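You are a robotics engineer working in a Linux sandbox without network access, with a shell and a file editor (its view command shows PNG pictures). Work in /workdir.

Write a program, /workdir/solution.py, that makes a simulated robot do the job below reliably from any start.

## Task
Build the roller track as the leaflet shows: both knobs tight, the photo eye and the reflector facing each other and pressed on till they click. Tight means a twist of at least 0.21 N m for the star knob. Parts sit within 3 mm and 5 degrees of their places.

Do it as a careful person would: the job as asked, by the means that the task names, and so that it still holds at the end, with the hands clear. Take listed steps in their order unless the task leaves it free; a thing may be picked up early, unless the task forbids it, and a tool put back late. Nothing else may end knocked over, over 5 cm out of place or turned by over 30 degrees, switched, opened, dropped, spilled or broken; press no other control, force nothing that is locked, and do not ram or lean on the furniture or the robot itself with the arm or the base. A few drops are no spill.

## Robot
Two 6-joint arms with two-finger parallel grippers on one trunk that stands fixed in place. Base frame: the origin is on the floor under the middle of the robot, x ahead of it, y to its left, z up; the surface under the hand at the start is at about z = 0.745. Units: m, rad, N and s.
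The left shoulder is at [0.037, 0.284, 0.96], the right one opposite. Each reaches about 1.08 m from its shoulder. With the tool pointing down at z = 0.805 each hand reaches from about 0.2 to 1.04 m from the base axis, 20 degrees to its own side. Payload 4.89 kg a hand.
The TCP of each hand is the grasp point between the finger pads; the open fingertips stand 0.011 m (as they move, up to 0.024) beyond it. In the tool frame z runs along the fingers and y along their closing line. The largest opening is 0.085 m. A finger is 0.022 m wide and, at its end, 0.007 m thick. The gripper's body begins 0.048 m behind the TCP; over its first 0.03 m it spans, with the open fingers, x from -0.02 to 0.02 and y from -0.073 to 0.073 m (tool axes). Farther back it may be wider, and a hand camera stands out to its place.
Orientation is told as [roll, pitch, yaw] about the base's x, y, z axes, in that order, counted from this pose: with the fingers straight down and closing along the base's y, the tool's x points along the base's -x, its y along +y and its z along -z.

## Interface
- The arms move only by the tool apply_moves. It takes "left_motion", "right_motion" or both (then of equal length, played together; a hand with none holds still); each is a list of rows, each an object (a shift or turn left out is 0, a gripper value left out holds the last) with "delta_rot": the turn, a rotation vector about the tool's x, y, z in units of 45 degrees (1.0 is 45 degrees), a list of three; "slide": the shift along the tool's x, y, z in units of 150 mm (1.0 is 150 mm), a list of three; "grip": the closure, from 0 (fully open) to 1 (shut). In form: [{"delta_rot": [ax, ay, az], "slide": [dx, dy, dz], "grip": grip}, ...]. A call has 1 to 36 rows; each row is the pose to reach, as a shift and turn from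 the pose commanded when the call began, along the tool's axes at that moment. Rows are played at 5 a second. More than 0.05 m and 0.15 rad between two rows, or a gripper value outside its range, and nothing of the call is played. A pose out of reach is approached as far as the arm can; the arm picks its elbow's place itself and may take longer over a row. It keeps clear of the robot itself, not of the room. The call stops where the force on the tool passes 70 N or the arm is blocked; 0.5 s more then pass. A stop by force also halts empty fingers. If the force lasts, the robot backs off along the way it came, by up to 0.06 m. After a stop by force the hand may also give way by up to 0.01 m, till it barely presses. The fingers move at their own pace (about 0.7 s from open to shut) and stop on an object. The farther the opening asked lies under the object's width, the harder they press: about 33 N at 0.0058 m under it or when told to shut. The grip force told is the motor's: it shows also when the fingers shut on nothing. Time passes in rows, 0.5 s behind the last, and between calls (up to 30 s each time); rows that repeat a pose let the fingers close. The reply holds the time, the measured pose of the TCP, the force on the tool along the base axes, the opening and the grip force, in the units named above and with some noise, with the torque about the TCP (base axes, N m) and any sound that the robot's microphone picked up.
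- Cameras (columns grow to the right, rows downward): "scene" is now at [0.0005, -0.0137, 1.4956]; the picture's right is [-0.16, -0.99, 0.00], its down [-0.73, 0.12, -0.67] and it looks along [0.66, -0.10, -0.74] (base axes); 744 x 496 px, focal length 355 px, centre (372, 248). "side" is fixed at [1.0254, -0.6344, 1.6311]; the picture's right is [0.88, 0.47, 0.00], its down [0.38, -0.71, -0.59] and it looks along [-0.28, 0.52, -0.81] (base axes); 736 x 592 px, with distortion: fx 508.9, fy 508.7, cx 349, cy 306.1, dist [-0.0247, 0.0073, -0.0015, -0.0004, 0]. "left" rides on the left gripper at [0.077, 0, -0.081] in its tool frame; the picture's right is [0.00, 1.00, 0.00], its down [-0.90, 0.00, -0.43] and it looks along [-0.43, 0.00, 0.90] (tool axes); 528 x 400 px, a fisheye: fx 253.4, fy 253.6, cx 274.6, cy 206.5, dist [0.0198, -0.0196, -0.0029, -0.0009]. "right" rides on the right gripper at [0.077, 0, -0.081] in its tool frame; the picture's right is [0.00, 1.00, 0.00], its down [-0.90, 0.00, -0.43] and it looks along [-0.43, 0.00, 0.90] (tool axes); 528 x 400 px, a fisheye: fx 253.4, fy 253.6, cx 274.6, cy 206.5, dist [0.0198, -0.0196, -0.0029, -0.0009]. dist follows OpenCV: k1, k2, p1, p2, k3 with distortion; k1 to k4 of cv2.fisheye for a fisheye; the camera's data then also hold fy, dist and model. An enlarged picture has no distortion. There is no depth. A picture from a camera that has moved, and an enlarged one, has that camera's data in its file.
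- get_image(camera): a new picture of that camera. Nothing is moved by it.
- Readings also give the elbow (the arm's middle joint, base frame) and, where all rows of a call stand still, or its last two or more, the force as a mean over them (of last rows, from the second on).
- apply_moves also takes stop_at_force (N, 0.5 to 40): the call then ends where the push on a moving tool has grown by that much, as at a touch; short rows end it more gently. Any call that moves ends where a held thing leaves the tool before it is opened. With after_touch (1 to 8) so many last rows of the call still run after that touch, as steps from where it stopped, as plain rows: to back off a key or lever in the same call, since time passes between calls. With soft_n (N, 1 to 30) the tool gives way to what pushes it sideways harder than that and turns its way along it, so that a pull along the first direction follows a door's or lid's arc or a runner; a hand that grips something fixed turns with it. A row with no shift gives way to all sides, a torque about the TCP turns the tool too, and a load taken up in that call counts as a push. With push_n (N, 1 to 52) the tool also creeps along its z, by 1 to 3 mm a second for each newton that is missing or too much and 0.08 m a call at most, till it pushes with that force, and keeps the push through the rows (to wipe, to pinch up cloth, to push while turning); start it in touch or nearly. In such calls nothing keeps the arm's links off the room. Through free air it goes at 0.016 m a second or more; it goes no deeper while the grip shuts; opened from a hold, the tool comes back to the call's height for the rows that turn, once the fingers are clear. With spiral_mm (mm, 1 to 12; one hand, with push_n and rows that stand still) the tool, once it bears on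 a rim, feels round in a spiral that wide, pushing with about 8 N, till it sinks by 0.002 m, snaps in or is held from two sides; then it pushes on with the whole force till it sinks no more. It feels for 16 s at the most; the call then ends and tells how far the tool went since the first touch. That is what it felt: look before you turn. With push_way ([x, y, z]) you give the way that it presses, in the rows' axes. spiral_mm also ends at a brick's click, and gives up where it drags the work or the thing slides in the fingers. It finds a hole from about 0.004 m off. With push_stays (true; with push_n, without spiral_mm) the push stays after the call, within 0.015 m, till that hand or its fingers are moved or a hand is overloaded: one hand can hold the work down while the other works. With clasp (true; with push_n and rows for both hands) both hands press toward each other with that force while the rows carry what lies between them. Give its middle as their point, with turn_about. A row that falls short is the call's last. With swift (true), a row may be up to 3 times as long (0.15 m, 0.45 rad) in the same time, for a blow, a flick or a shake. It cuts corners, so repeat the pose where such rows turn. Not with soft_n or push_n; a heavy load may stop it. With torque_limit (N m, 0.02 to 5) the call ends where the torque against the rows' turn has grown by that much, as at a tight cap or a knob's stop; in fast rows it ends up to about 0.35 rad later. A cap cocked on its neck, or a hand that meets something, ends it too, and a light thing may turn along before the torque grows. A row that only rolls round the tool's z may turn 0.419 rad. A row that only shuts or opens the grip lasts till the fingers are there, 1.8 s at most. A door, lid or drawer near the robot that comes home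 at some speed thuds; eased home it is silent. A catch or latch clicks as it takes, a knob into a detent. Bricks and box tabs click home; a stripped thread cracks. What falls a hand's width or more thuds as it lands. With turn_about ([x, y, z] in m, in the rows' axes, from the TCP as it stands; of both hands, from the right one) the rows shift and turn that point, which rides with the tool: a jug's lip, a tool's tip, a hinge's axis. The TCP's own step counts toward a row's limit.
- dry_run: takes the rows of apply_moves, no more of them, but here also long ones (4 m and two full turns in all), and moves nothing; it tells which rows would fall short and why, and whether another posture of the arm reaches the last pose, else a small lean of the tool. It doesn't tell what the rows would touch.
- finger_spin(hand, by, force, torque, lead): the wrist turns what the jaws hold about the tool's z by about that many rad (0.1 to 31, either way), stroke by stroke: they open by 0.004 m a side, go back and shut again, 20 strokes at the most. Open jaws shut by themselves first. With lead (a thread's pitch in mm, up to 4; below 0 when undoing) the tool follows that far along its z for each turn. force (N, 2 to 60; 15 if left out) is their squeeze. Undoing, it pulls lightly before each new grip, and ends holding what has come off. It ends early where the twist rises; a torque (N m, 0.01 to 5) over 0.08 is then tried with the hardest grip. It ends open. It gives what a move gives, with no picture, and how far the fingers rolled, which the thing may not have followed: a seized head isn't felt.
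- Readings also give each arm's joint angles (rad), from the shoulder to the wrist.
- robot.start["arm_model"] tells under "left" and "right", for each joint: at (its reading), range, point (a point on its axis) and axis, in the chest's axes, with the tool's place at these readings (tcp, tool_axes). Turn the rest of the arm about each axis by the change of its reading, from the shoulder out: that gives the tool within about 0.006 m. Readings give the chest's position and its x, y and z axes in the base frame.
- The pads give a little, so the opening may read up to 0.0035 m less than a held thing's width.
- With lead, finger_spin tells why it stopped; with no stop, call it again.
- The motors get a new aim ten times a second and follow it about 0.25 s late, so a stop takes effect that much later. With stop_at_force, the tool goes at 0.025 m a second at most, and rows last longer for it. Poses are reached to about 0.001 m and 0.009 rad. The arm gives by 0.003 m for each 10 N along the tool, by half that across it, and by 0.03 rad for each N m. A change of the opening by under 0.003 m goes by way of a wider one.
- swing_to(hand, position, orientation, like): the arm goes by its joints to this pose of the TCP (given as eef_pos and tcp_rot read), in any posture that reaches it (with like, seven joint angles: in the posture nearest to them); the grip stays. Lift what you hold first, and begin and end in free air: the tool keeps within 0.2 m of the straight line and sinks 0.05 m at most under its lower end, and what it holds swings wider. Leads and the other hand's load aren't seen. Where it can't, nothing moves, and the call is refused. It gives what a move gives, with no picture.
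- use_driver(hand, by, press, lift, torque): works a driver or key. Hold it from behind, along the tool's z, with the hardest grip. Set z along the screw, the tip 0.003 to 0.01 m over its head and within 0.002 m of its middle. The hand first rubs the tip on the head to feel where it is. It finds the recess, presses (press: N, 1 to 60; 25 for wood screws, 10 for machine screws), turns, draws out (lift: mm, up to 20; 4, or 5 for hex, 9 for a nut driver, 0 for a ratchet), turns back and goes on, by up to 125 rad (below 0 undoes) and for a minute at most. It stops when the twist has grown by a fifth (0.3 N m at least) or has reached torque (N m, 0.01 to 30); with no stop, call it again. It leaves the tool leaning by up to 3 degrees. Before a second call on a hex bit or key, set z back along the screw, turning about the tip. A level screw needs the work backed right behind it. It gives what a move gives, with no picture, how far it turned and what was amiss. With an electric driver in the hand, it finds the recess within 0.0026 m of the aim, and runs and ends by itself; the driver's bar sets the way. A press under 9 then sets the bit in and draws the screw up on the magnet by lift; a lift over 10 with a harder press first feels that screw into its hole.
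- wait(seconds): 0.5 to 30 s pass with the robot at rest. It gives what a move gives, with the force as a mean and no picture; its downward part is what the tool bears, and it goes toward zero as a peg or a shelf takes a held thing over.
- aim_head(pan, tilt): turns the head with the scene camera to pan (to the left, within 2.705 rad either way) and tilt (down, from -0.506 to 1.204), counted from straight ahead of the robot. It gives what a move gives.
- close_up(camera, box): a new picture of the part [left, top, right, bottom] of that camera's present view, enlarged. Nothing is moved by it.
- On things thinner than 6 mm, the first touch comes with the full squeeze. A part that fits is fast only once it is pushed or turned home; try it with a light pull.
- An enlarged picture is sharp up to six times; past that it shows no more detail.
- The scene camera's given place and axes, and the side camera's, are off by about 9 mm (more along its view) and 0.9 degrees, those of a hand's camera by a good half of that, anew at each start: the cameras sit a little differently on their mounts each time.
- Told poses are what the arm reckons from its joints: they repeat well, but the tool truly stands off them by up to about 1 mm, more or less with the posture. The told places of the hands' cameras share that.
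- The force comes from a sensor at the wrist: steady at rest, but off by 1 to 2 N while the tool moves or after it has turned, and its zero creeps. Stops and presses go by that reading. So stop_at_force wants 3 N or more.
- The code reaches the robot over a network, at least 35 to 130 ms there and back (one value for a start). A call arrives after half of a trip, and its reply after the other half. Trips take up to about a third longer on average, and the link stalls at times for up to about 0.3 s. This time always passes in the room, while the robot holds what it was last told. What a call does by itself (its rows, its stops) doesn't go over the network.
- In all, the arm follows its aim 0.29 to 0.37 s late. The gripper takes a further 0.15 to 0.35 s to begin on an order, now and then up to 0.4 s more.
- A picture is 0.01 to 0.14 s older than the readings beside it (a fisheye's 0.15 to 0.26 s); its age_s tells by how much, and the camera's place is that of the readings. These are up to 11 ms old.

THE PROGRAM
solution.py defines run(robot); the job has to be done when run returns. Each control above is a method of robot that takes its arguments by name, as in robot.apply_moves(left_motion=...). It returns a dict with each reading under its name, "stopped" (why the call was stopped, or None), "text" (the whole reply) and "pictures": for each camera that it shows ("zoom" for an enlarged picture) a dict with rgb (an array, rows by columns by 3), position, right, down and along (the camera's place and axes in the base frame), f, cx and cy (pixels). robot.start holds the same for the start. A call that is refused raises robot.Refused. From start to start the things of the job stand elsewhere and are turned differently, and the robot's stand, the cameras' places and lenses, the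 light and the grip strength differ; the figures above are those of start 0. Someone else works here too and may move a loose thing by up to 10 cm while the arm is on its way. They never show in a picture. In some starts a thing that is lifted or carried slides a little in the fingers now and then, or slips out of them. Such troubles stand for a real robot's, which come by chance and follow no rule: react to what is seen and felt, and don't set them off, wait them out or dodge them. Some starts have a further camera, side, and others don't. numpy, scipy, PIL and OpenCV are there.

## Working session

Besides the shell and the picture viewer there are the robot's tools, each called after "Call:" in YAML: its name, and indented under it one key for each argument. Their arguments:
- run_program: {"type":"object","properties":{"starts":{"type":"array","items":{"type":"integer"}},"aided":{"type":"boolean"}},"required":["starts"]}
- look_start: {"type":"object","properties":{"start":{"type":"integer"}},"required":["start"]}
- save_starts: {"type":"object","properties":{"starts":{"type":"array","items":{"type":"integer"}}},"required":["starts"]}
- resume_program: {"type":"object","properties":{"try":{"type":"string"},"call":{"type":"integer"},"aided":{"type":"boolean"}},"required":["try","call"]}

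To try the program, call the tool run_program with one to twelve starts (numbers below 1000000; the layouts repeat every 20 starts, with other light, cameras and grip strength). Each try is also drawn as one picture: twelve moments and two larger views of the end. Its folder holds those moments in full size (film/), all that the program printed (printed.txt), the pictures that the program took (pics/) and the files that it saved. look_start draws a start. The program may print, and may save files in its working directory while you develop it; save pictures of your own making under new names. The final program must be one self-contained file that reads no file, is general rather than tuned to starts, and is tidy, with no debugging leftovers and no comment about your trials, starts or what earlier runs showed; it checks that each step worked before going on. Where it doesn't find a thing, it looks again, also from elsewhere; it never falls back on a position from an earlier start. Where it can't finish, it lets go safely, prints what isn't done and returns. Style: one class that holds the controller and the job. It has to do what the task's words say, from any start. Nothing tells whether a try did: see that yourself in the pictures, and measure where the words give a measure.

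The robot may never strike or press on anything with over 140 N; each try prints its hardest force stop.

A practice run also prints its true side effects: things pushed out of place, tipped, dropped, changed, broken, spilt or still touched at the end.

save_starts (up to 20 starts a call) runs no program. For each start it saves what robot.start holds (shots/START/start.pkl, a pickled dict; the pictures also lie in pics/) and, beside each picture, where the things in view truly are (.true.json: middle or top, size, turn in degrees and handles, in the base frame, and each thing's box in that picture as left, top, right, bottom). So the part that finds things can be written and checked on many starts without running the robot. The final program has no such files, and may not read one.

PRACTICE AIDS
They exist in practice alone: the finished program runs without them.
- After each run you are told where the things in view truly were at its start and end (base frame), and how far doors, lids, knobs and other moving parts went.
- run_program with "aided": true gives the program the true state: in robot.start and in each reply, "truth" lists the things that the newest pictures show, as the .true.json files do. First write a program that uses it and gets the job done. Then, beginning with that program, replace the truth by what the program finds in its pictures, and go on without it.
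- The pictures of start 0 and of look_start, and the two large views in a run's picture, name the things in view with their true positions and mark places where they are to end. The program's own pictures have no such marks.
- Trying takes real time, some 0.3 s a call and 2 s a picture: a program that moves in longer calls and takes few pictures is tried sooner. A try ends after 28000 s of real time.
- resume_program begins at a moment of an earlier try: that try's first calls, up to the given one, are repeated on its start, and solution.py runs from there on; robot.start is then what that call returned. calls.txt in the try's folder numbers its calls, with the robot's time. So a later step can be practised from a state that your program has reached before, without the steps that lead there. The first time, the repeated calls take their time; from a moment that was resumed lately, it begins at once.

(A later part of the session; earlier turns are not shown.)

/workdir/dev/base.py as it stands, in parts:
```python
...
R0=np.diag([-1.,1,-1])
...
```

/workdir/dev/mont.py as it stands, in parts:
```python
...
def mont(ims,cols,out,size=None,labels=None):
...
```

View /tmp/a.png

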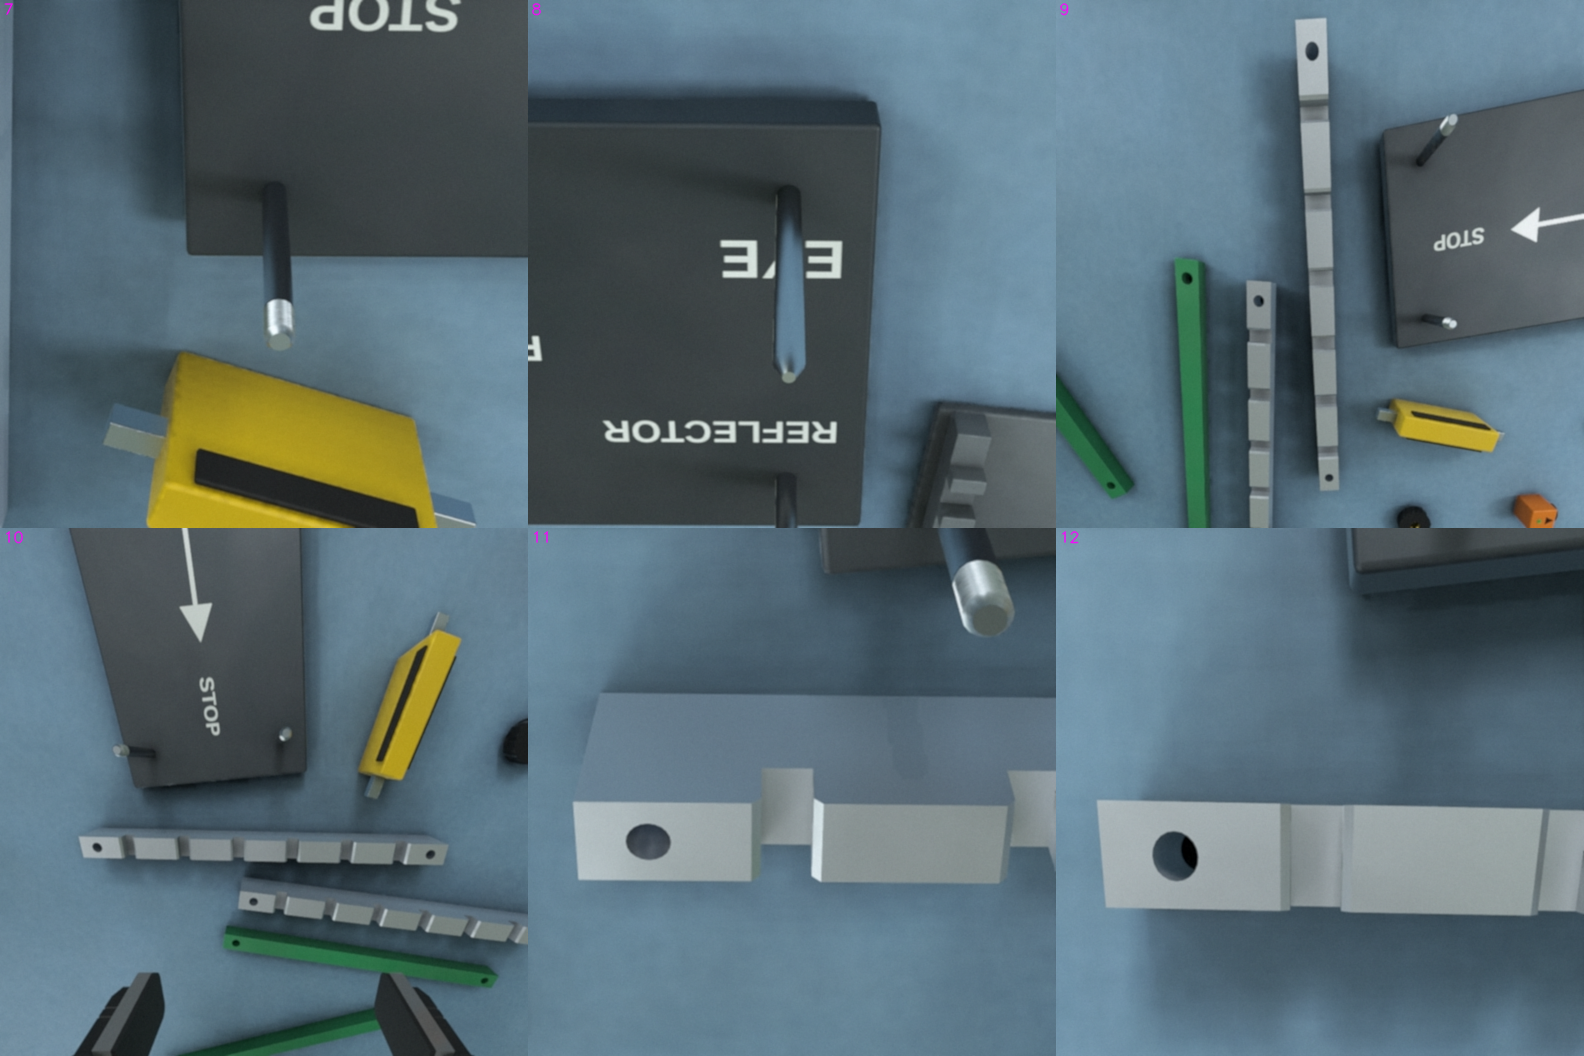

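View /tmp/b.png

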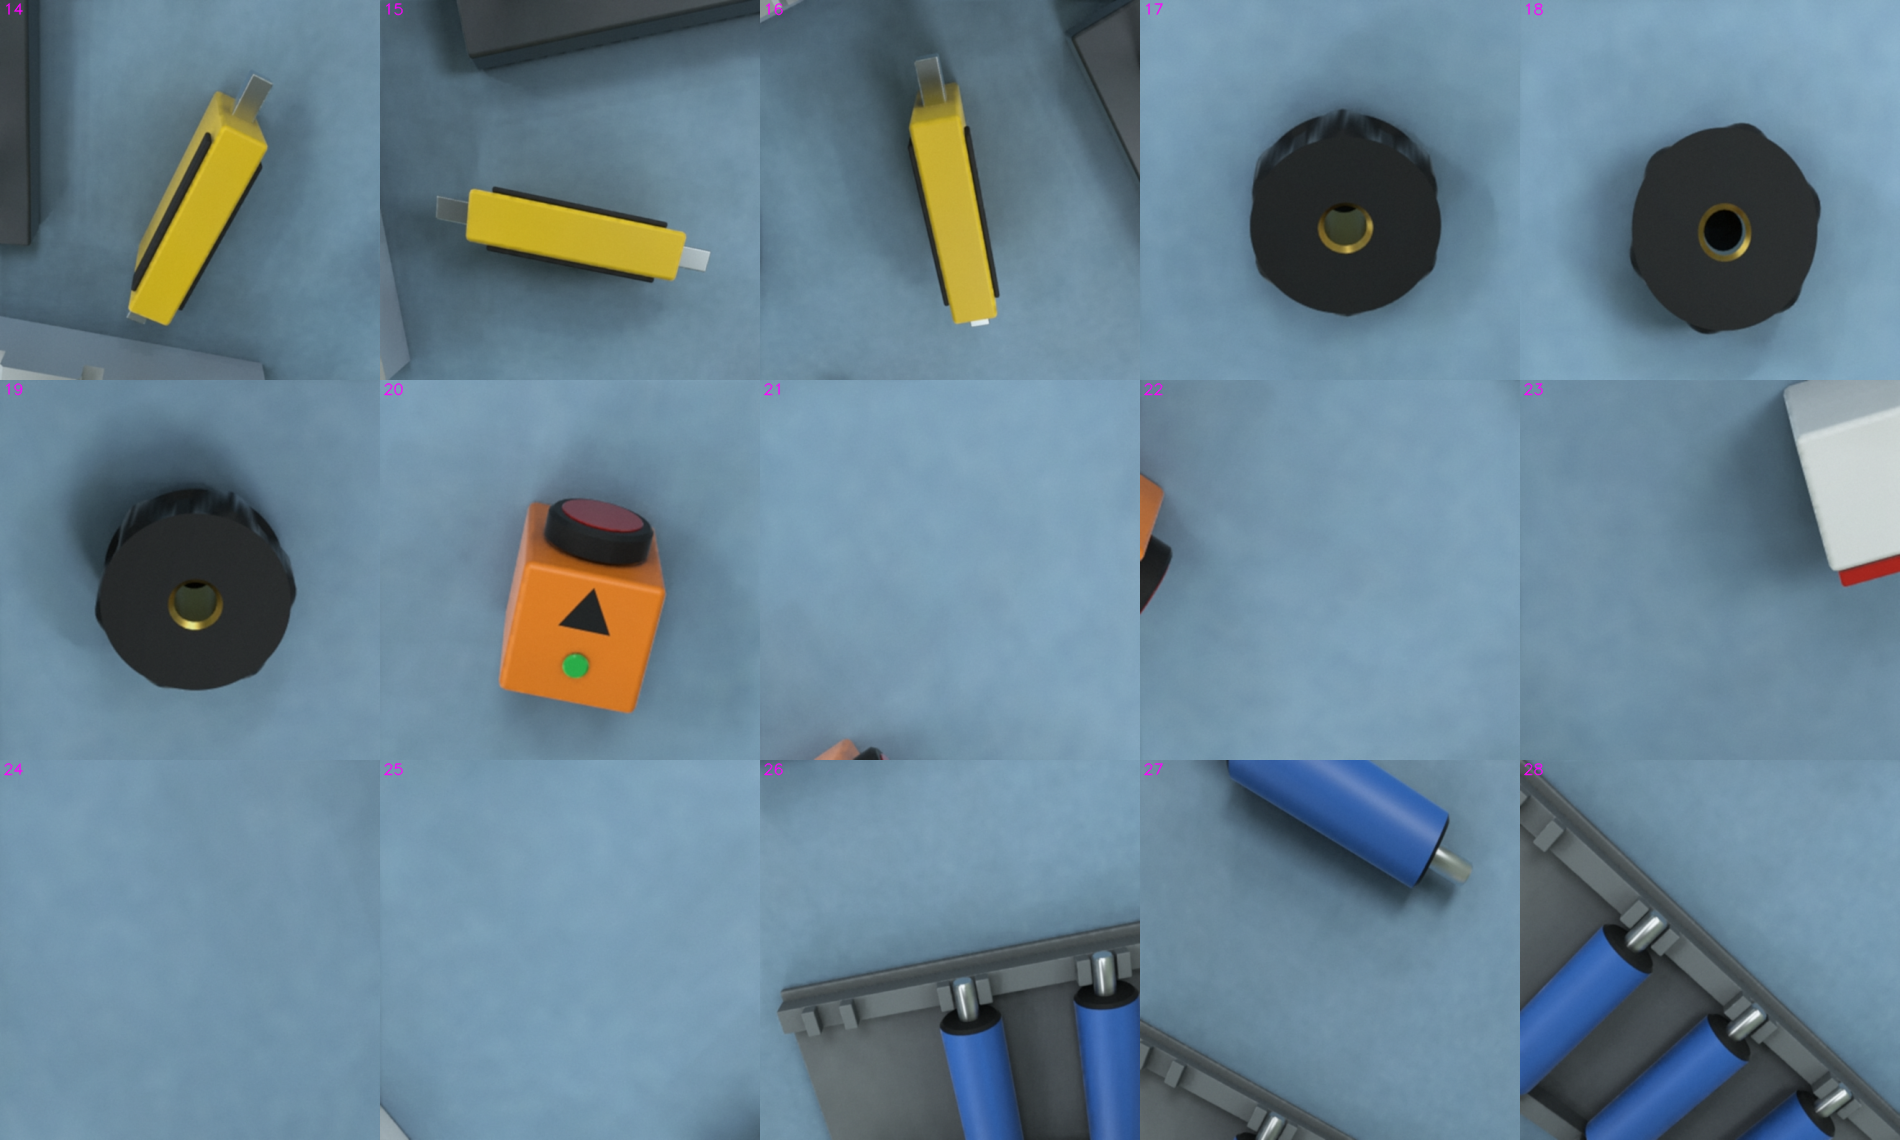

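View /tmp/c.png

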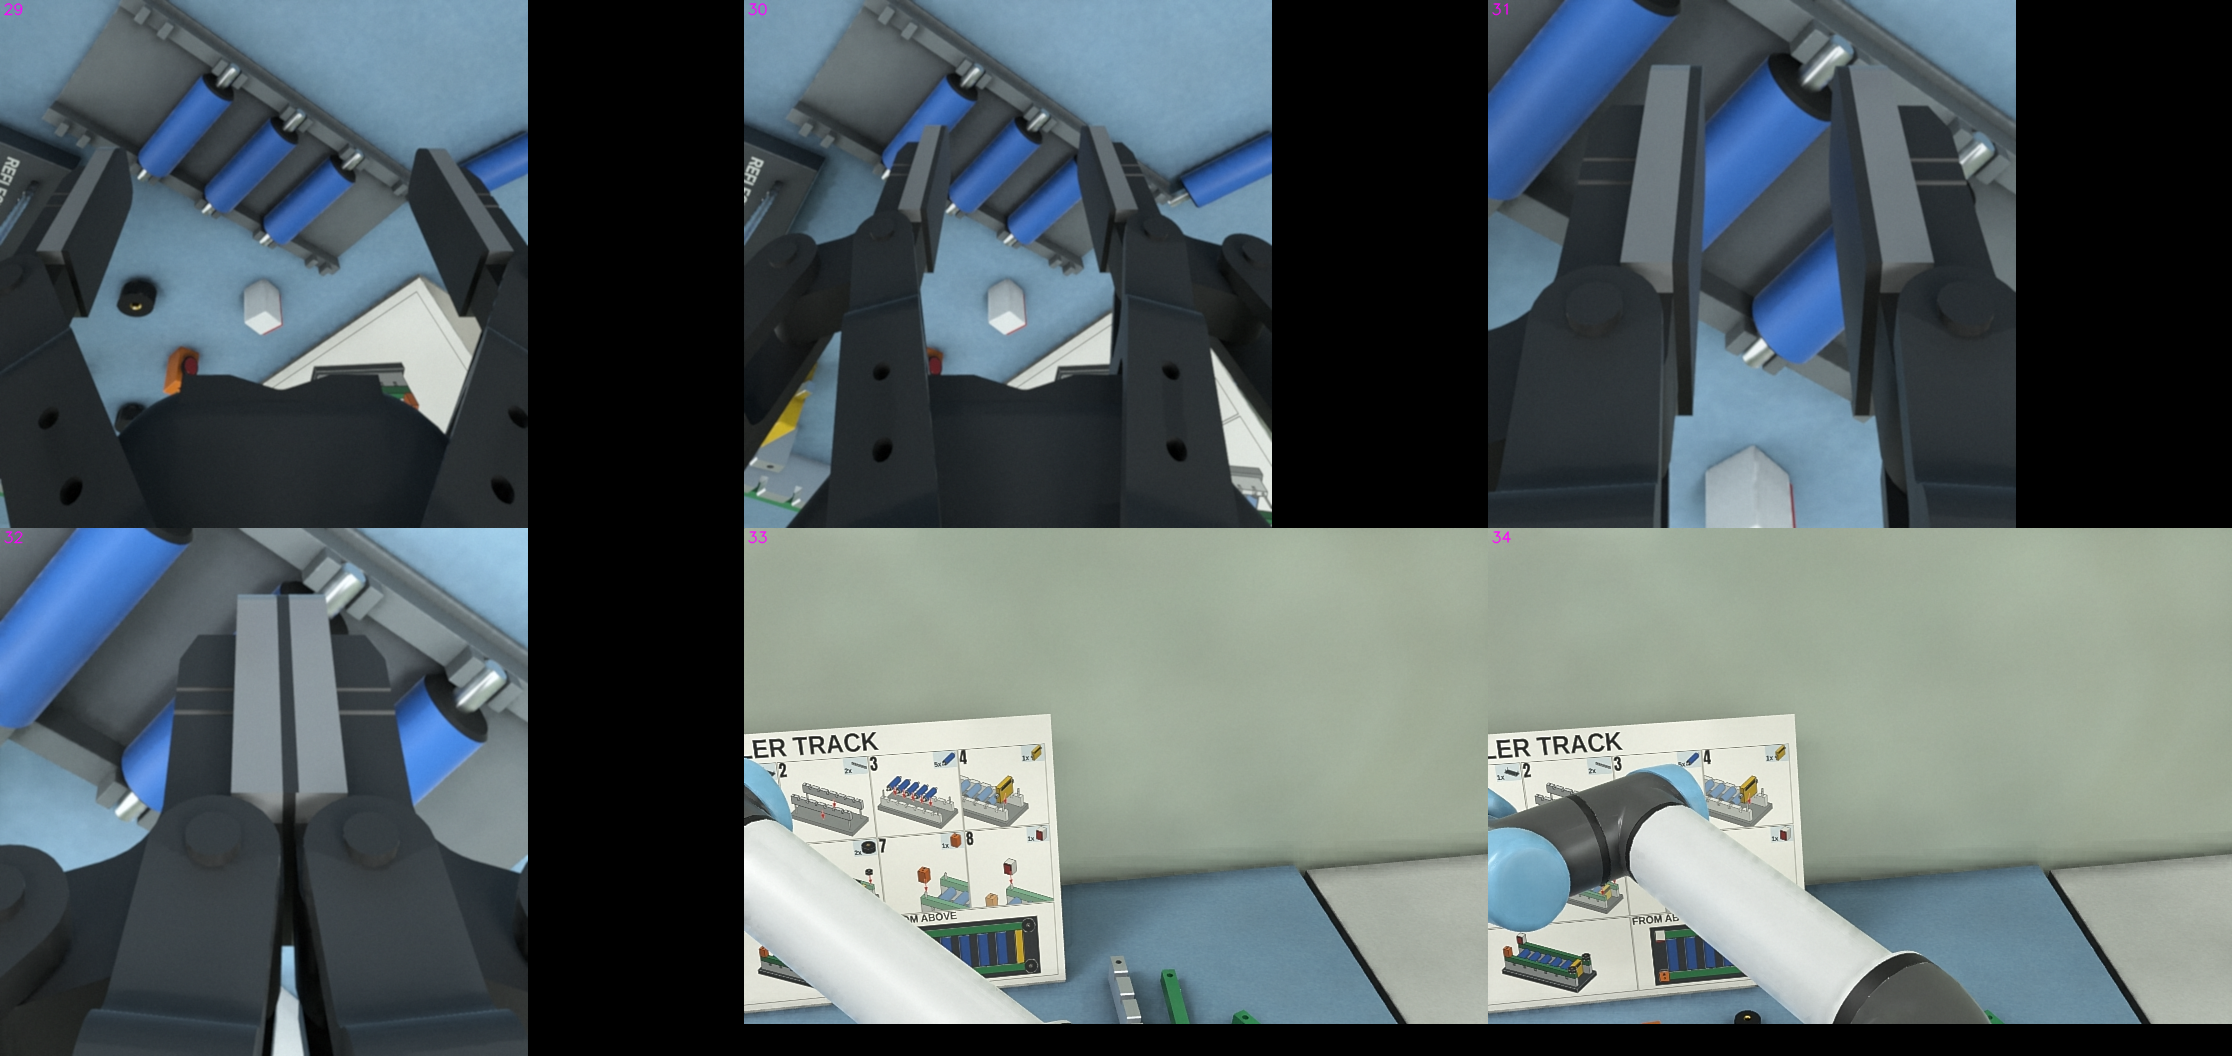

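```bash
cd /workdir && sed -n '29,33p' runs/006_start0/dev.txt | cut -c1-420; cat > /tmp/v.py <<'EOF'
import sys; sys.path.insert(0,'dev')
from base import *; from mont import mont
np.set_printoptions(suppress=True,precision=2,linewidth=200)
L=pickle.load(open('runs/006_start0/log.pkl','rb'))
a=0.4445
M=np.array([[0,1,0],[-np.cos(a),0,-np.sin(a)],[-np.sin(a),0,np.cos(a)]])
for i,(tag,cam,box,r,last) in enumerate(L[:21]):
    p=r['pictures']['zoom']; R=Rot.from_euler('xyz',last['right_tcp_rot']).as_matrix()@R0
    C=np.array([p['right'],p['down'],p['along']]); Rc=C.T@M
    print(i,last['right_eef_pos'],'%.2f'%last['right_tcp_rot'][2],(p['position']-Rc@[0.077,0,-0.081]-last['right_eef_pos'])*1000,Rot.from_matrix(Rc@R.T).as_rotvec()*1000)
EOF
python3 /tmp/v.py
```

```text
move right n 9 t 66.8 [0.7566 0.0117 0.8736] err [-0.4 -0.3  0.6] [2.9 2.1 3. ] F [2.6, -0.7, -1.3] T [0.1, 0.41, -0.03] open 0.0851 0.1 None {}
move right n 18 t 71.3 [ 0.8445 -0.0415  0.8797] err [-0.5 -0.5 -0.3] [0.4 2.2 2. ] F [-0.4, 1.6, 0.8] T [-0.24, -0.12, 0.03] open 0.0851 0.0 None {}
move right n 10 t 73.5 [ 0.8895 -0.0416  0.88  ] err [-31.5  -0.6   0. ] [   4.4   -3.2 -511. ] F [-0.1, 1.1, 0.2] T [-0.15, -0.02, 0.02] open 0.0851 0.0 None {}
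move right n 9 t 76.2 [ 0.8228 -0.0039  0.8796] err [-22.2  37.1  -0.4] [   4.9   -3.6 -514. ] F [1.7, -0.6, -1.5] T [0.1, 0.26, -0.01] open 0.0851 0.1 None {}
move right n 18 t 78.7 [0.8478 0.0433 0.8792] err [  4.8 -31.7  -0.8] [ -1.5 -13.  806. ] F [-0.3, 0.8, 0.1] T [-0.12, -0.06, 0.02] open 0.0851 0.1 None {}
0 [0.6585, -0.0433, 1.0599] 0.17 [0.53 0.11 0.24] [-0.08  1.06 -0.18]
1 [0.6585, -0.0436, 0.9102] 0.17 [0.66 0.27 0.58] [-1.48  0.4  -0.1 ]
2 [0.6006, -0.0027, 1.0103] 1.74 [0.48 0.65 0.41] [-0.19  1.3   0.13]
3 [0.5607, -0.0405, 0.96] 2.90 [0.41 0.84 0.43] [ 0.28  1.7  -0.98]
4 [0.6358, -0.0102, 0.9606] 1.00 [0.45 0.59 0.53] [-1.38  1.08  0.15]
5 [0.6176, -0.1016, 1.0101] -1.40 [0.44 0.4  0.4 ] [-1.26  0.73  0.61]
6 [0.5667, -0.0783, 0.9599] -2.60 [0.21 0.4  0.76] [-0.25  1.56  0.55]
7 [0.6466, -0.1768, 0.8851] 0.17 [0.69 0.31 0.45] [-1.16  1.28 -0.86]
8 [0.5118, 0.0631, 0.8851] 0.17 [0.96 0.47 0.3 ] [-0.07  0.96  0.13]
9 [0.7418, -0.2471, 0.9648] 0.00 [0.8  0.7  0.72] [-1.33 -0.39 -0.19]
10 [0.6733, -0.2672, 0.9251] -1.50 [0.52 0.41 0.64] [-0.92 -0.27  0.78]
11 [0.5661, -0.202, 0.8647] -1.50 [0.81 0.19 0.49] [-0.    1.95 -0.06]
12 [0.5754, -0.3277, 0.8487] -1.50 [0.6  0.22 0.55] [-1.43  0.33  0.25]
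13 [0.7059, -0.5015, 0.9148] -1.20 [0.81 0.44 0.78] [-0.66  0.74  1.41]
14 [0.7545, -0.1503, 0.8907] -1.30 [0.46 0.09 0.61] [-1.02 -0.55 -0.6 ]
15 [0.8305, -0.1509, 0.8907] -0.00 [0.53 0.4  0.54] [-1.04  0.1   0.09]
16 [0.7544, -0.1509, 0.8909] 1.20 [0.54 0.59 0.63] [-0.42  0.9  -0.75]
17 [0.7569, 0.012, 0.8728] -1.30 [0.63 0.3  0.7 ] [-1.25  0.45  0.69]
18 [0.8327, 0.0121, 0.8733] 0.00 [0.74 0.75 0.54] [-0.6  0.   0.1]
19 [0.7566, 0.0117, 0.8736] 1.20 [0.65 0.56 0.45] [ 0.1   0.69 -1.19]
20 [0.8445, -0.0415, 0.8797] -1.30 [0.74 0.35 0.37] [-0.42 -0.58  0.32]
```

```bash
mkdir -p /workdir/src && cd /workdir
cat > dev/vis0.py <<'EOF'
import numpy as np, cv2, pickle
from types import SimpleNamespace as NS
from scipy.spatial import ConvexHull
from scipy.spatial.transform import Rotation as Rot
from scipy.optimize import least_squares
np.set_printoptions(suppress=True,precision=3,linewidth=200)
def pose(p=(0,0,0),r=(0,0,0)):
    T=np.eye(4); T[:3,:3]=Rot.from_rotvec(r).as_matrix(); T[:3,3]=p; return T
def ap(T,X): return X@T[:3,:3].T+T[:3,3]
a=0.4445
MOUNT=np.eye(4); MOUNT[:3,:3]=np.array([[0,1,0],[-np.cos(a),0,-np.sin(a)],[-np.sin(a),0,np.cos(a)]]).T; MOUNT[:3,3]=[0.077,0,-0.081]
def mkview(l):
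    tag,cam,box,r,last=l; p=r['pictures']['zoom']
    C=Rot.from_matrix(np.array([p['right'],p['down'],p['along']]).T).as_matrix()
    T=np.eye(4); T[:3,:3]=C@MOUNT[:3,:3].T; T[:3,3]=last[cam+'_eef_pos']
    return NS(rgb=p['rgb'],img=cv2.GaussianBlur(p['rgb'].astype(np.float32),(0,0),0.7),tool=T,f=p['f'],c=np.array([p['cx'],p['cy']]),tag=tag)
def proj(v,cam,X):
    Y=(X-cam[:3,3])@cam[:3,:3]; return Y[...,:2]/Y[...,2:]*v.f+v.c
def unproj(v,cam,uv,z):
    d=np.c_[(np.atleast_2d(uv)-v.c)/v.f,np.ones(len(np.atleast_2d(uv)))]@cam[:3,:3].T
    return cam[:3,3]+d*((z-cam[2,3])/d[:,2])[:,None]
def seg(a,b,n):
    a,b=np.array(a,float),np.array(b,float); t=(np.arange(n)+.5)/n
    return a+np.outer(0.05+0.9*t,b-a),np.tile((b-a)/np.linalg.norm(b-a),(n,1))
def match(v,cam,X,T,k):
    u=proj(v,cam,X); t=proj(v,cam,X+T*1e-4)-u; t/=np.linalg.norm(t,axis=1,keepdims=True); n=np.c_[-t[:,1],t[:,0]]
    s=np.arange(-k-1,k+1.01,0.5); g=(u[:,None]+s[None,:,None]*n[:,None]).astype(np.float32)
    pr=cv2.remap(v.img,g[...,0],g[...,1],cv2.INTER_CUBIC)
    m=np.linalg.norm(pr[:,2:]-pr[:,:-2],axis=2); s=s[1:-1]
    j=np.argmax(m[:,1:-1],1)+1; i=np.arange(len(u)); A,B,C=m[i,j-1],m[i,j],m[i,j+1]
    off=s[j]+0.25*np.clip((A-C)/(A-2*B+C-1e-6),-1,1)
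    ok=(B>=A)&(B>=C)&(B>6)&(u.min(1)>k+2)&(u.max(1)<526-k)
    return u+off[:,None]*n,n,ok
def ortho(v,cam,T,x0,x1,y0,y1,res,z=0):
    xs,ys=np.meshgrid(np.arange(x0,x1,res),np.arange(y1,y0,-res))
    g=proj(v,cam,ap(T,np.stack([xs,ys,np.full_like(xs,z)],-1))).astype(np.float32)
    return cv2.remap(v.rgb,g[...,0],g[...,1],cv2.INTER_CUBIC)
EOF
cat > /tmp/cal.py <<'EOF'
import sys; sys.path.insert(0,'dev')
from vis0 import *; from mont import mont
L=pickle.load(open('runs/006_start0/log.pkl','rb')); V=[mkview(l) for l in L[:33]]
def model(x,cam):
    B=pose([x[6],x[7],0.745],[0,0,x[8]]); h=x[9]; a,b=0.15+x[10],0.065+x[10]
    c=ap(np.linalg.inv(B),cam[:3,3]); out=[]
    for p,q,n,d in (((a,-b),(a,b),(1,0),a),((-a,-b),(-a,b),(-1,0),a),((-a,b),(a,b),(0,1),b),((-a,-b),(a,-b),(0,-1),b)):
        out.append((seg((*p,h),(*q,h),40),np.dot(c[:2],n)<d))
    X=np.vstack([o[0][0] for o in out]);T=np.vstack([o[0][1] for o in out]);ok=np.repeat([o[1] for o in out],40)
    return ap(B,X),T@B[:3,:3].T,ok
x=np.r_[np.zeros(6),0.609,-0.052,np.radians(-80),0.014,0]
sig=np.r_[[.005]*3,[.01]*3,1,1,1,0.003,0.0005]; x0=x.copy()
for k in (14,10,6,3,2,2):
    M=[]
    for v in V[:7]:
        cam=v.tool@MOUNT@pose(x[:3],x[3:6]); X,T,ok=model(x,cam); u,n,o=match(v,cam,X,T,k); M.append((u,n,ok&o))
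    def res(x):
        r=[]
        for v,(u,n,ok) in zip(V,M):
            cam=v.tool@MOUNT@pose(x[:3],x[3:6]); X,T,_=model(x,cam); r.append(((proj(v,cam,X)-u)*n).sum(1)[ok])
        return np.r_[np.concatenate(r),(x-x0)/sig]
    s=least_squares(res,x,loss='cauchy',f_scale=k/4,x_scale=1e-3); x=s.x
    print(k,x[:3]*1000,x[3:6]*1000,x[6:8]*1000,np.degrees(x[8]),x[9:]*1000,np.median(abs(s.fun)),len(s.fun))
pickle.dump(x,open('/tmp/cal0.pkl','wb'))
B=pose([x[6],x[7],0.745],[0,0,x[8]])
ims=[ortho(v,v.tool@MOUNT@pose(x[:3],x[3:6]),B,-.16,.16,-.075,.075,0.0004,x[9]) for v in (V[1],V[2],V[4],V[6])]
mont(ims,2,'/tmp/a.png')
EOF
python3 /tmp/cal.py
```

```text
14 [-2.545 -2.577  0.349] [0.522 2.186 1.619] [609.152 -52.995] -80.71250895053622 [14.382 -0.462] 0.6239327051766432 1117
10 [-2.37  -2.745 -0.305] [-0.919  1.944  1.141] [609.13  -52.917] -80.70077859475806 [14.586 -0.425] 0.5383723010700673 1118
6 [-2.201 -2.585 -1.419] [-2.152  1.753  0.113] [609.106 -52.702] -80.65338884969552 [15.148 -0.328] 0.3575332961630043 1090
3 [ -1.967   8.218 -24.89 ] [-3.243  1.708 -1.809] [609.139 -52.61 ] -80.55454956267799 [40.424 -0.204] 0.2468193619089214 1046
2 [ -1.897  12.14  -33.368] [-3.568  1.407 -1.596] [609.154 -52.584] -80.57492235005662 [49.605 -0.153] 0.2176569622438086 1027
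2 [ -1.941  12.66  -34.475] [-3.577  1.576 -1.667] [609.158 -52.587] -80.56756156166551 [50.795 -0.143] 0.21963808380755284 1027
```

View /tmp/a.png

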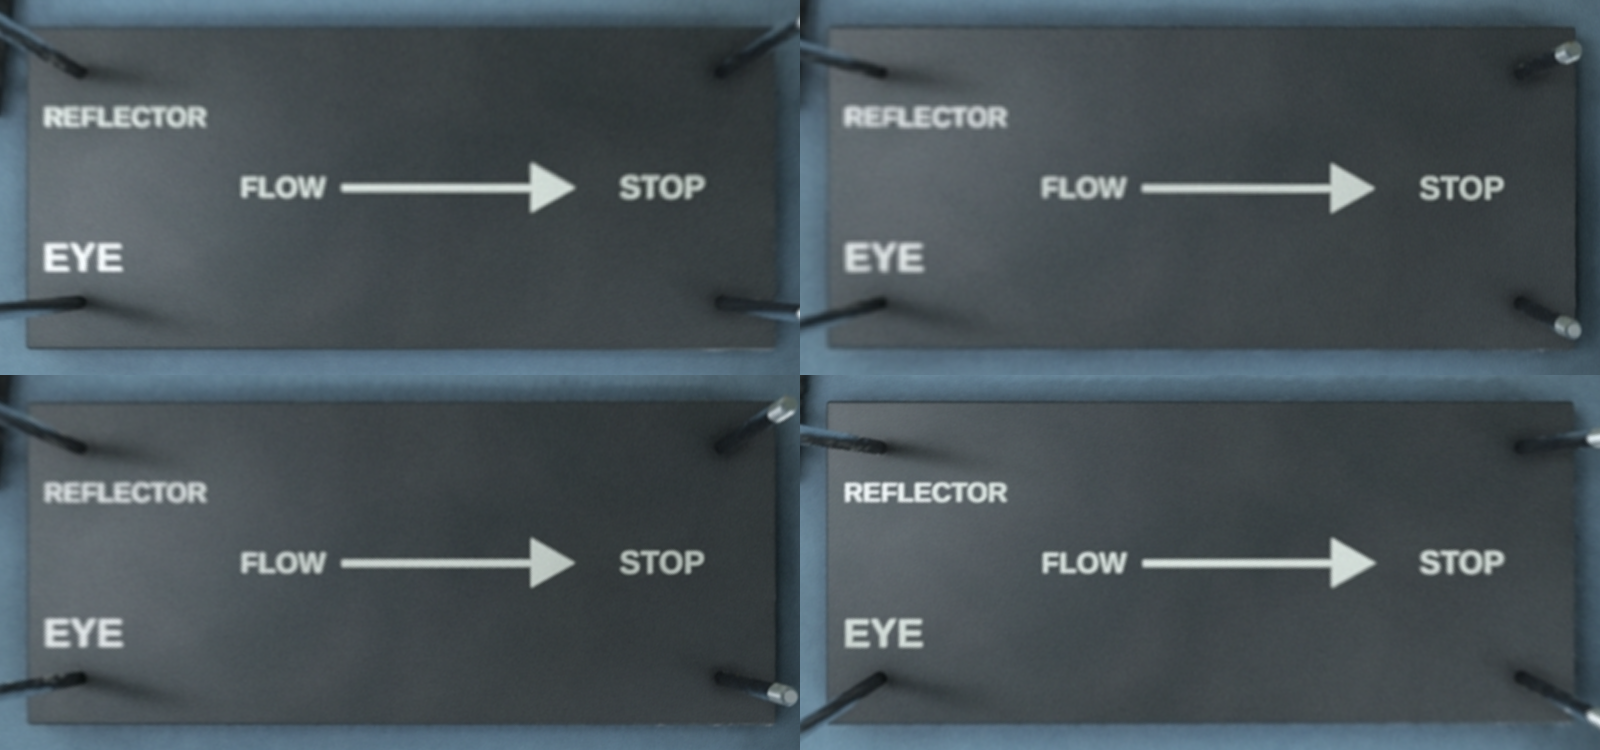

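```bash
cd /workdir && cat > /tmp/cal2.py <<'EOF'
import sys; sys.path.insert(0,'dev')
from vis0 import *; from mont import mont
L=pickle.load(open('runs/006_start0/log.pkl','rb')); V=[mkview(l) for l in L[:33]]
x=pickle.load(open('/tmp/cal0.pkl','rb'))
# slide the ambiguity: bed top at h
def cal(h):
    D=MOUNT@pose(x[:3],x[3:6]); D[2,3]+=(x[9]-h); return D
B=pose([x[6],x[7],0.745],[0,0,x[8]])
def grid(im,x0,y1,res,step):
    im=im.copy(); H,W=im.shape[:2]
    for k in range(int(np.ceil(x0/step)),int((x0+W*res)/step)+1):
        u=int(round((k*step-x0)/res)); cv2.line(im,(u,0),(u,8),(255,0,0)); cv2.line(im,(u,H-8),(u,H),(255,0,0)); cv2.putText(im,'%d'%round(k*step*1000),(u-10,H-12),0,0.35,(255,255,0))
    for k in range(int(np.ceil((y1-H*res)/step)),int(y1/step)+1):
        u=int(round((y1-k*step)/res)); cv2.line(im,(0,u),(8,u),(255,0,0)); cv2.putText(im,'%d'%round(k*step*1000),(10,u+4),0,0.35,(255,255,0))
    return im
def tri(obs,D):
    A=np.zeros((3,3)); b=np.zeros(3)
    for i,uv in obs:
        cam=V[i].tool@D; d=cam[:3,:3]@np.r_[(np.array(uv)-V[i].c)/V[i].f,1]; d/=np.linalg.norm(d); P=np.eye(3)-np.outer(d,d); A+=P; b+=P@cam[:3,3]
    return np.linalg.solve(A,b)
if __name__=='__main__':
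    D=cal(0.014); print(D[:3,3]*1000)
    k=528/380
    print('knob top',tri([(17,((1345-1140)*k,228*k)),(18,((1724-1520)*k,232*k)),(19,(195*k,(604-380)*k))],D)*1000)
    print('frame hole',tri([(11,(648-528,841-528)),(12,(1175-1056,856-528)),(9,(1312-1056,51))],D)*1000)
    print('frame hole2',tri([(10,(430,854-528)),(9,(1329-1056,478))],D)*1000)
    Bi=np.linalg.inv(B)
    print('stud',ap(Bi,tri([(11,(990-528,619-528)),(10,(120,750-528)),(9,(1452-1056,119))],D))*1000)
    print('stud',ap(Bi,tri([(7,(280,342)),(10,(285,735-528)),(9,(1451-1056,324))],D))*1000)
    c=V[8].tool@D
    for uv in ((700,99),(700,126)):
        d=ap(Bi,unproj(V[8],c,(uv[0]-528,uv[1]),0.759))[0]; cc=ap(Bi,c[:3,3]); t=(-0.065-cc[1])/(d[1]-cc[1]); print('side',(cc+t*(d-cc))*1000)
    d=ap(Bi,unproj(V[8],c,(789-528,377),0.759))[0]; t=(-0.046-cc[1])/(d[1]-cc[1]); print('post tip',(cc+t*(d-cc))*1000)
EOF
python3 /tmp/cal2.py
```

```text
[ 80.394  -1.941 -80.773]
knob top [757.375  12.211 757.708]
frame hole [ 544.509 -253.898  776.366]
frame hole2 [ 800.058 -240.126  774.879]
stud [128.441 -44.596  73.669]
stud [128.296  46.778  73.703]
side [-105.794  -65.       0.252]
side [-107.185  -65.      16.574]
post tip [-128.184  -46.      83.4  ]
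```

```bash
cd /workdir && cat > /tmp/cal.py <<'EOF'
import sys; sys.path.insert(0,'dev')
from vis0 import *; from mont import mont
L=pickle.load(open('runs/006_start0/log.pkl','rb')); V=[mkview(l) for l in L[:33]]
use=[0,1,2,3,4,5,6,7,8,9,10]
def model(x,cam):
    B=pose([x[6],x[7],0.745],[0,0,x[8]]); h=x[9]; a,b=0.15+x[10],0.065+x[10]
    c=ap(np.linalg.inv(B),cam[:3,3]); out=[]
    for p,q,n,d in (((a,-b),(a,b),(1,0),a),((-a,-b),(-a,b),(-1,0),a),((-a,b),(a,b),(0,1),b),((-a,-b),(a,-b),(0,-1),b)):
        out.append((seg((*p,h),(*q,h),40),np.dot(c[:2],n)<d))
        out.append((seg((*p,0),(*q,0),40),np.dot(c[:2],n)>d+0.05))
    X=np.vstack([o[0][0] for o in out]);T=np.vstack([o[0][1] for o in out]);ok=np.repeat([o[1] for o in out],40)
    return ap(B,X),T@B[:3,:3].T,ok
x=np.r_[-0.002,-.002,0,0,0,0,0.609,-0.052,np.radians(-80.3),0.016,0,np.zeros(6*len(use))]
sig=np.r_[[.005]*3,[.01]*3,1,1,1,0.003,0.0005,np.tile([.0002]*3+[.0005]*3,len(use))]; x0=x.copy()
def camof(x,j): return V[use[j]].tool@pose(x[11+6*j:14+6*j],x[14+6*j:17+6*j])@MOUNT@pose(x[:3],x[3:6])
for k in (8,5,3,2,2):
    M=[]
    for j,i in enumerate(use):
        cam=camof(x,j); X,T,ok=model(x,cam); u,n,o=match(V[i],cam,X,T,k); M.append((u,n,ok&o))
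    def res(x):
        r=[]
        for j,(u,n,ok) in enumerate(M):
            cam=camof(x,j); X,T,_=model(x,cam); r.append(((proj(V[use[j]],cam,X)-u)*n).sum(1)[ok])
        r=np.concatenate(r); c=k/5
        return np.r_[np.sign(r)*np.sqrt(np.log1p((r/c)**2))*0.5,(x-x0)/sig]
    s=least_squares(res,x,x_scale=1e-3,max_nfev=8); x=s.x
    print(k,x[:3]*1000,x[3:6]*1000,x[6:8]*1000,np.degrees(x[8]),x[9:11]*1000,np.median(abs(s.fun)),len(s.fun))
print(x[11:].reshape(-1,6).std(0)*1000)
pickle.dump(x,open('/tmp/cal0.pkl','wb'))
EOF
python3 /tmp/cal.py; sed -i 's/D=cal(0.014)/D=cal(x[9])/' /tmp/cal2.py; python3 /tmp/cal2.py
```

```text
8 [-3.112 -2.729 -1.118] [-2.142  5.258 -2.038] [609.102 -52.746] -80.42902911942272 [15.258 -0.467] 0.11731955489080875 1395
5 [-2.9   -2.98  -1.709] [-3.66   4.856 -2.627] [609.097 -52.643] -80.4160964513501 [15.187 -0.336] 0.13204866850487543 1391
3 [-2.639 -2.66  -3.102] [-4.574  4.219 -2.954] [609.117 -52.563] -80.42275276335974 [16.182 -0.215] 0.1442381256483956 1326
2 [-2.55  -2.736 -3.265] [-5.029  4.059 -3.319] [609.112 -52.512] -80.41409820025655 [16.143 -0.162] 0.18304434499601252 1308
2 [-2.529 -2.76  -3.266] [-5.09   4.01  -3.382] [609.111 -52.506] -80.41369272948111 [16.112 -0.153] 0.1826582357938951 1307
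[0.098 0.116 0.092 0.175 0.154 0.089]
[ 80.896  -2.529 -82.762]
knob top [757.309  12.084 759.344]
frame hole [ 544.307 -254.075  778.024]
frame hole2 [ 800.539 -239.913  776.028]
stud [128.451 -45.269  75.2  ]
stud [128.499  46.128  75.84 ]
side [-105.905  -65.       2.862]
side [-107.264  -65.      19.094]
post tip [-128.12   -46.      85.672]
```

```bash
cd /workdir && sed -i "s/c=np.array(\[p\['cx'\],p\['cy'\]\])/c=np.array([p['cx'],p['cy']])-0.5/" dev/vis0.py && python3 /tmp/cal.py | tail -2 && python3 /tmp/cal2.py && cat > /tmp/o.py <<'EOF'
exec(open('/tmp/cal2.py').read().split("if __name__")[0])
D=cal(x[9]); ims=[]
def o(i,T,x0,x1,y0,y1,res,step=0.005,z=0): ims.append(grid(ortho(V[i],V[i].tool@D,T,x0,x1,y0,y1,res,z),x0,y1,res,step))
F=pose([0.6723,-0.2470,0.745],[0,0,np.radians(3.1)])
up=pose(r=[np.pi/2,0,0])
o(12,F,-.145,-.055,-.015,.015,0.0001,z=0.0335)
o(11,F@pose([0,0.008,0])@up,-.145,-.055,0.008,.038,0.0001)
S=pose([0.755,-0.151,0.745],[0,0,np.radians(80)])
o(15,S,-.06,.06,-.02,.02,0.000133,z=0.051)
o(18,pose([0.7573,0.012,0.745]),-.03,.03,-.02,.02,0.000133,z=0.0155)
o(7,B@pose([0.128,0.046,0],[0,0,np.pi/2])@pose(r=[0,0,-np.pi/2])@up@pose(r=[0,0,-np.pi/2]),-.095,-0.005,-.012,.012,0.0001)
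o(8,B@pose([-0.128,-0.046,0])@up@pose(r=[0,0,-np.pi/2]),-.095,-0.005,-.012,.012,0.0001)
mont(ims,2,'/tmp/a.png')
EOF
python3 /tmp/o.py
```

```text
2 [-2.437 -2.784 -3.355] [-4.249  2.715 -3.939] [609.1   -52.522] -80.40735906144947 [16.312 -0.133] 0.18511192073413363 1305
[0.102 0.117 0.109 0.166 0.148 0.095]
[ 80.956  -2.437 -82.832]
knob top [757.253  12.011 758.967]
frame hole [ 544.199 -254.021  778.01 ]
frame hole2 [ 800.258 -239.819  776.826]
stud [128.382 -45.316  75.156]
stud [128.462  46.192  75.71 ]
side [-105.801  -65.       2.68 ]
side [-107.179  -65.      18.942]
post tip [-128.122  -46.      85.605]
```

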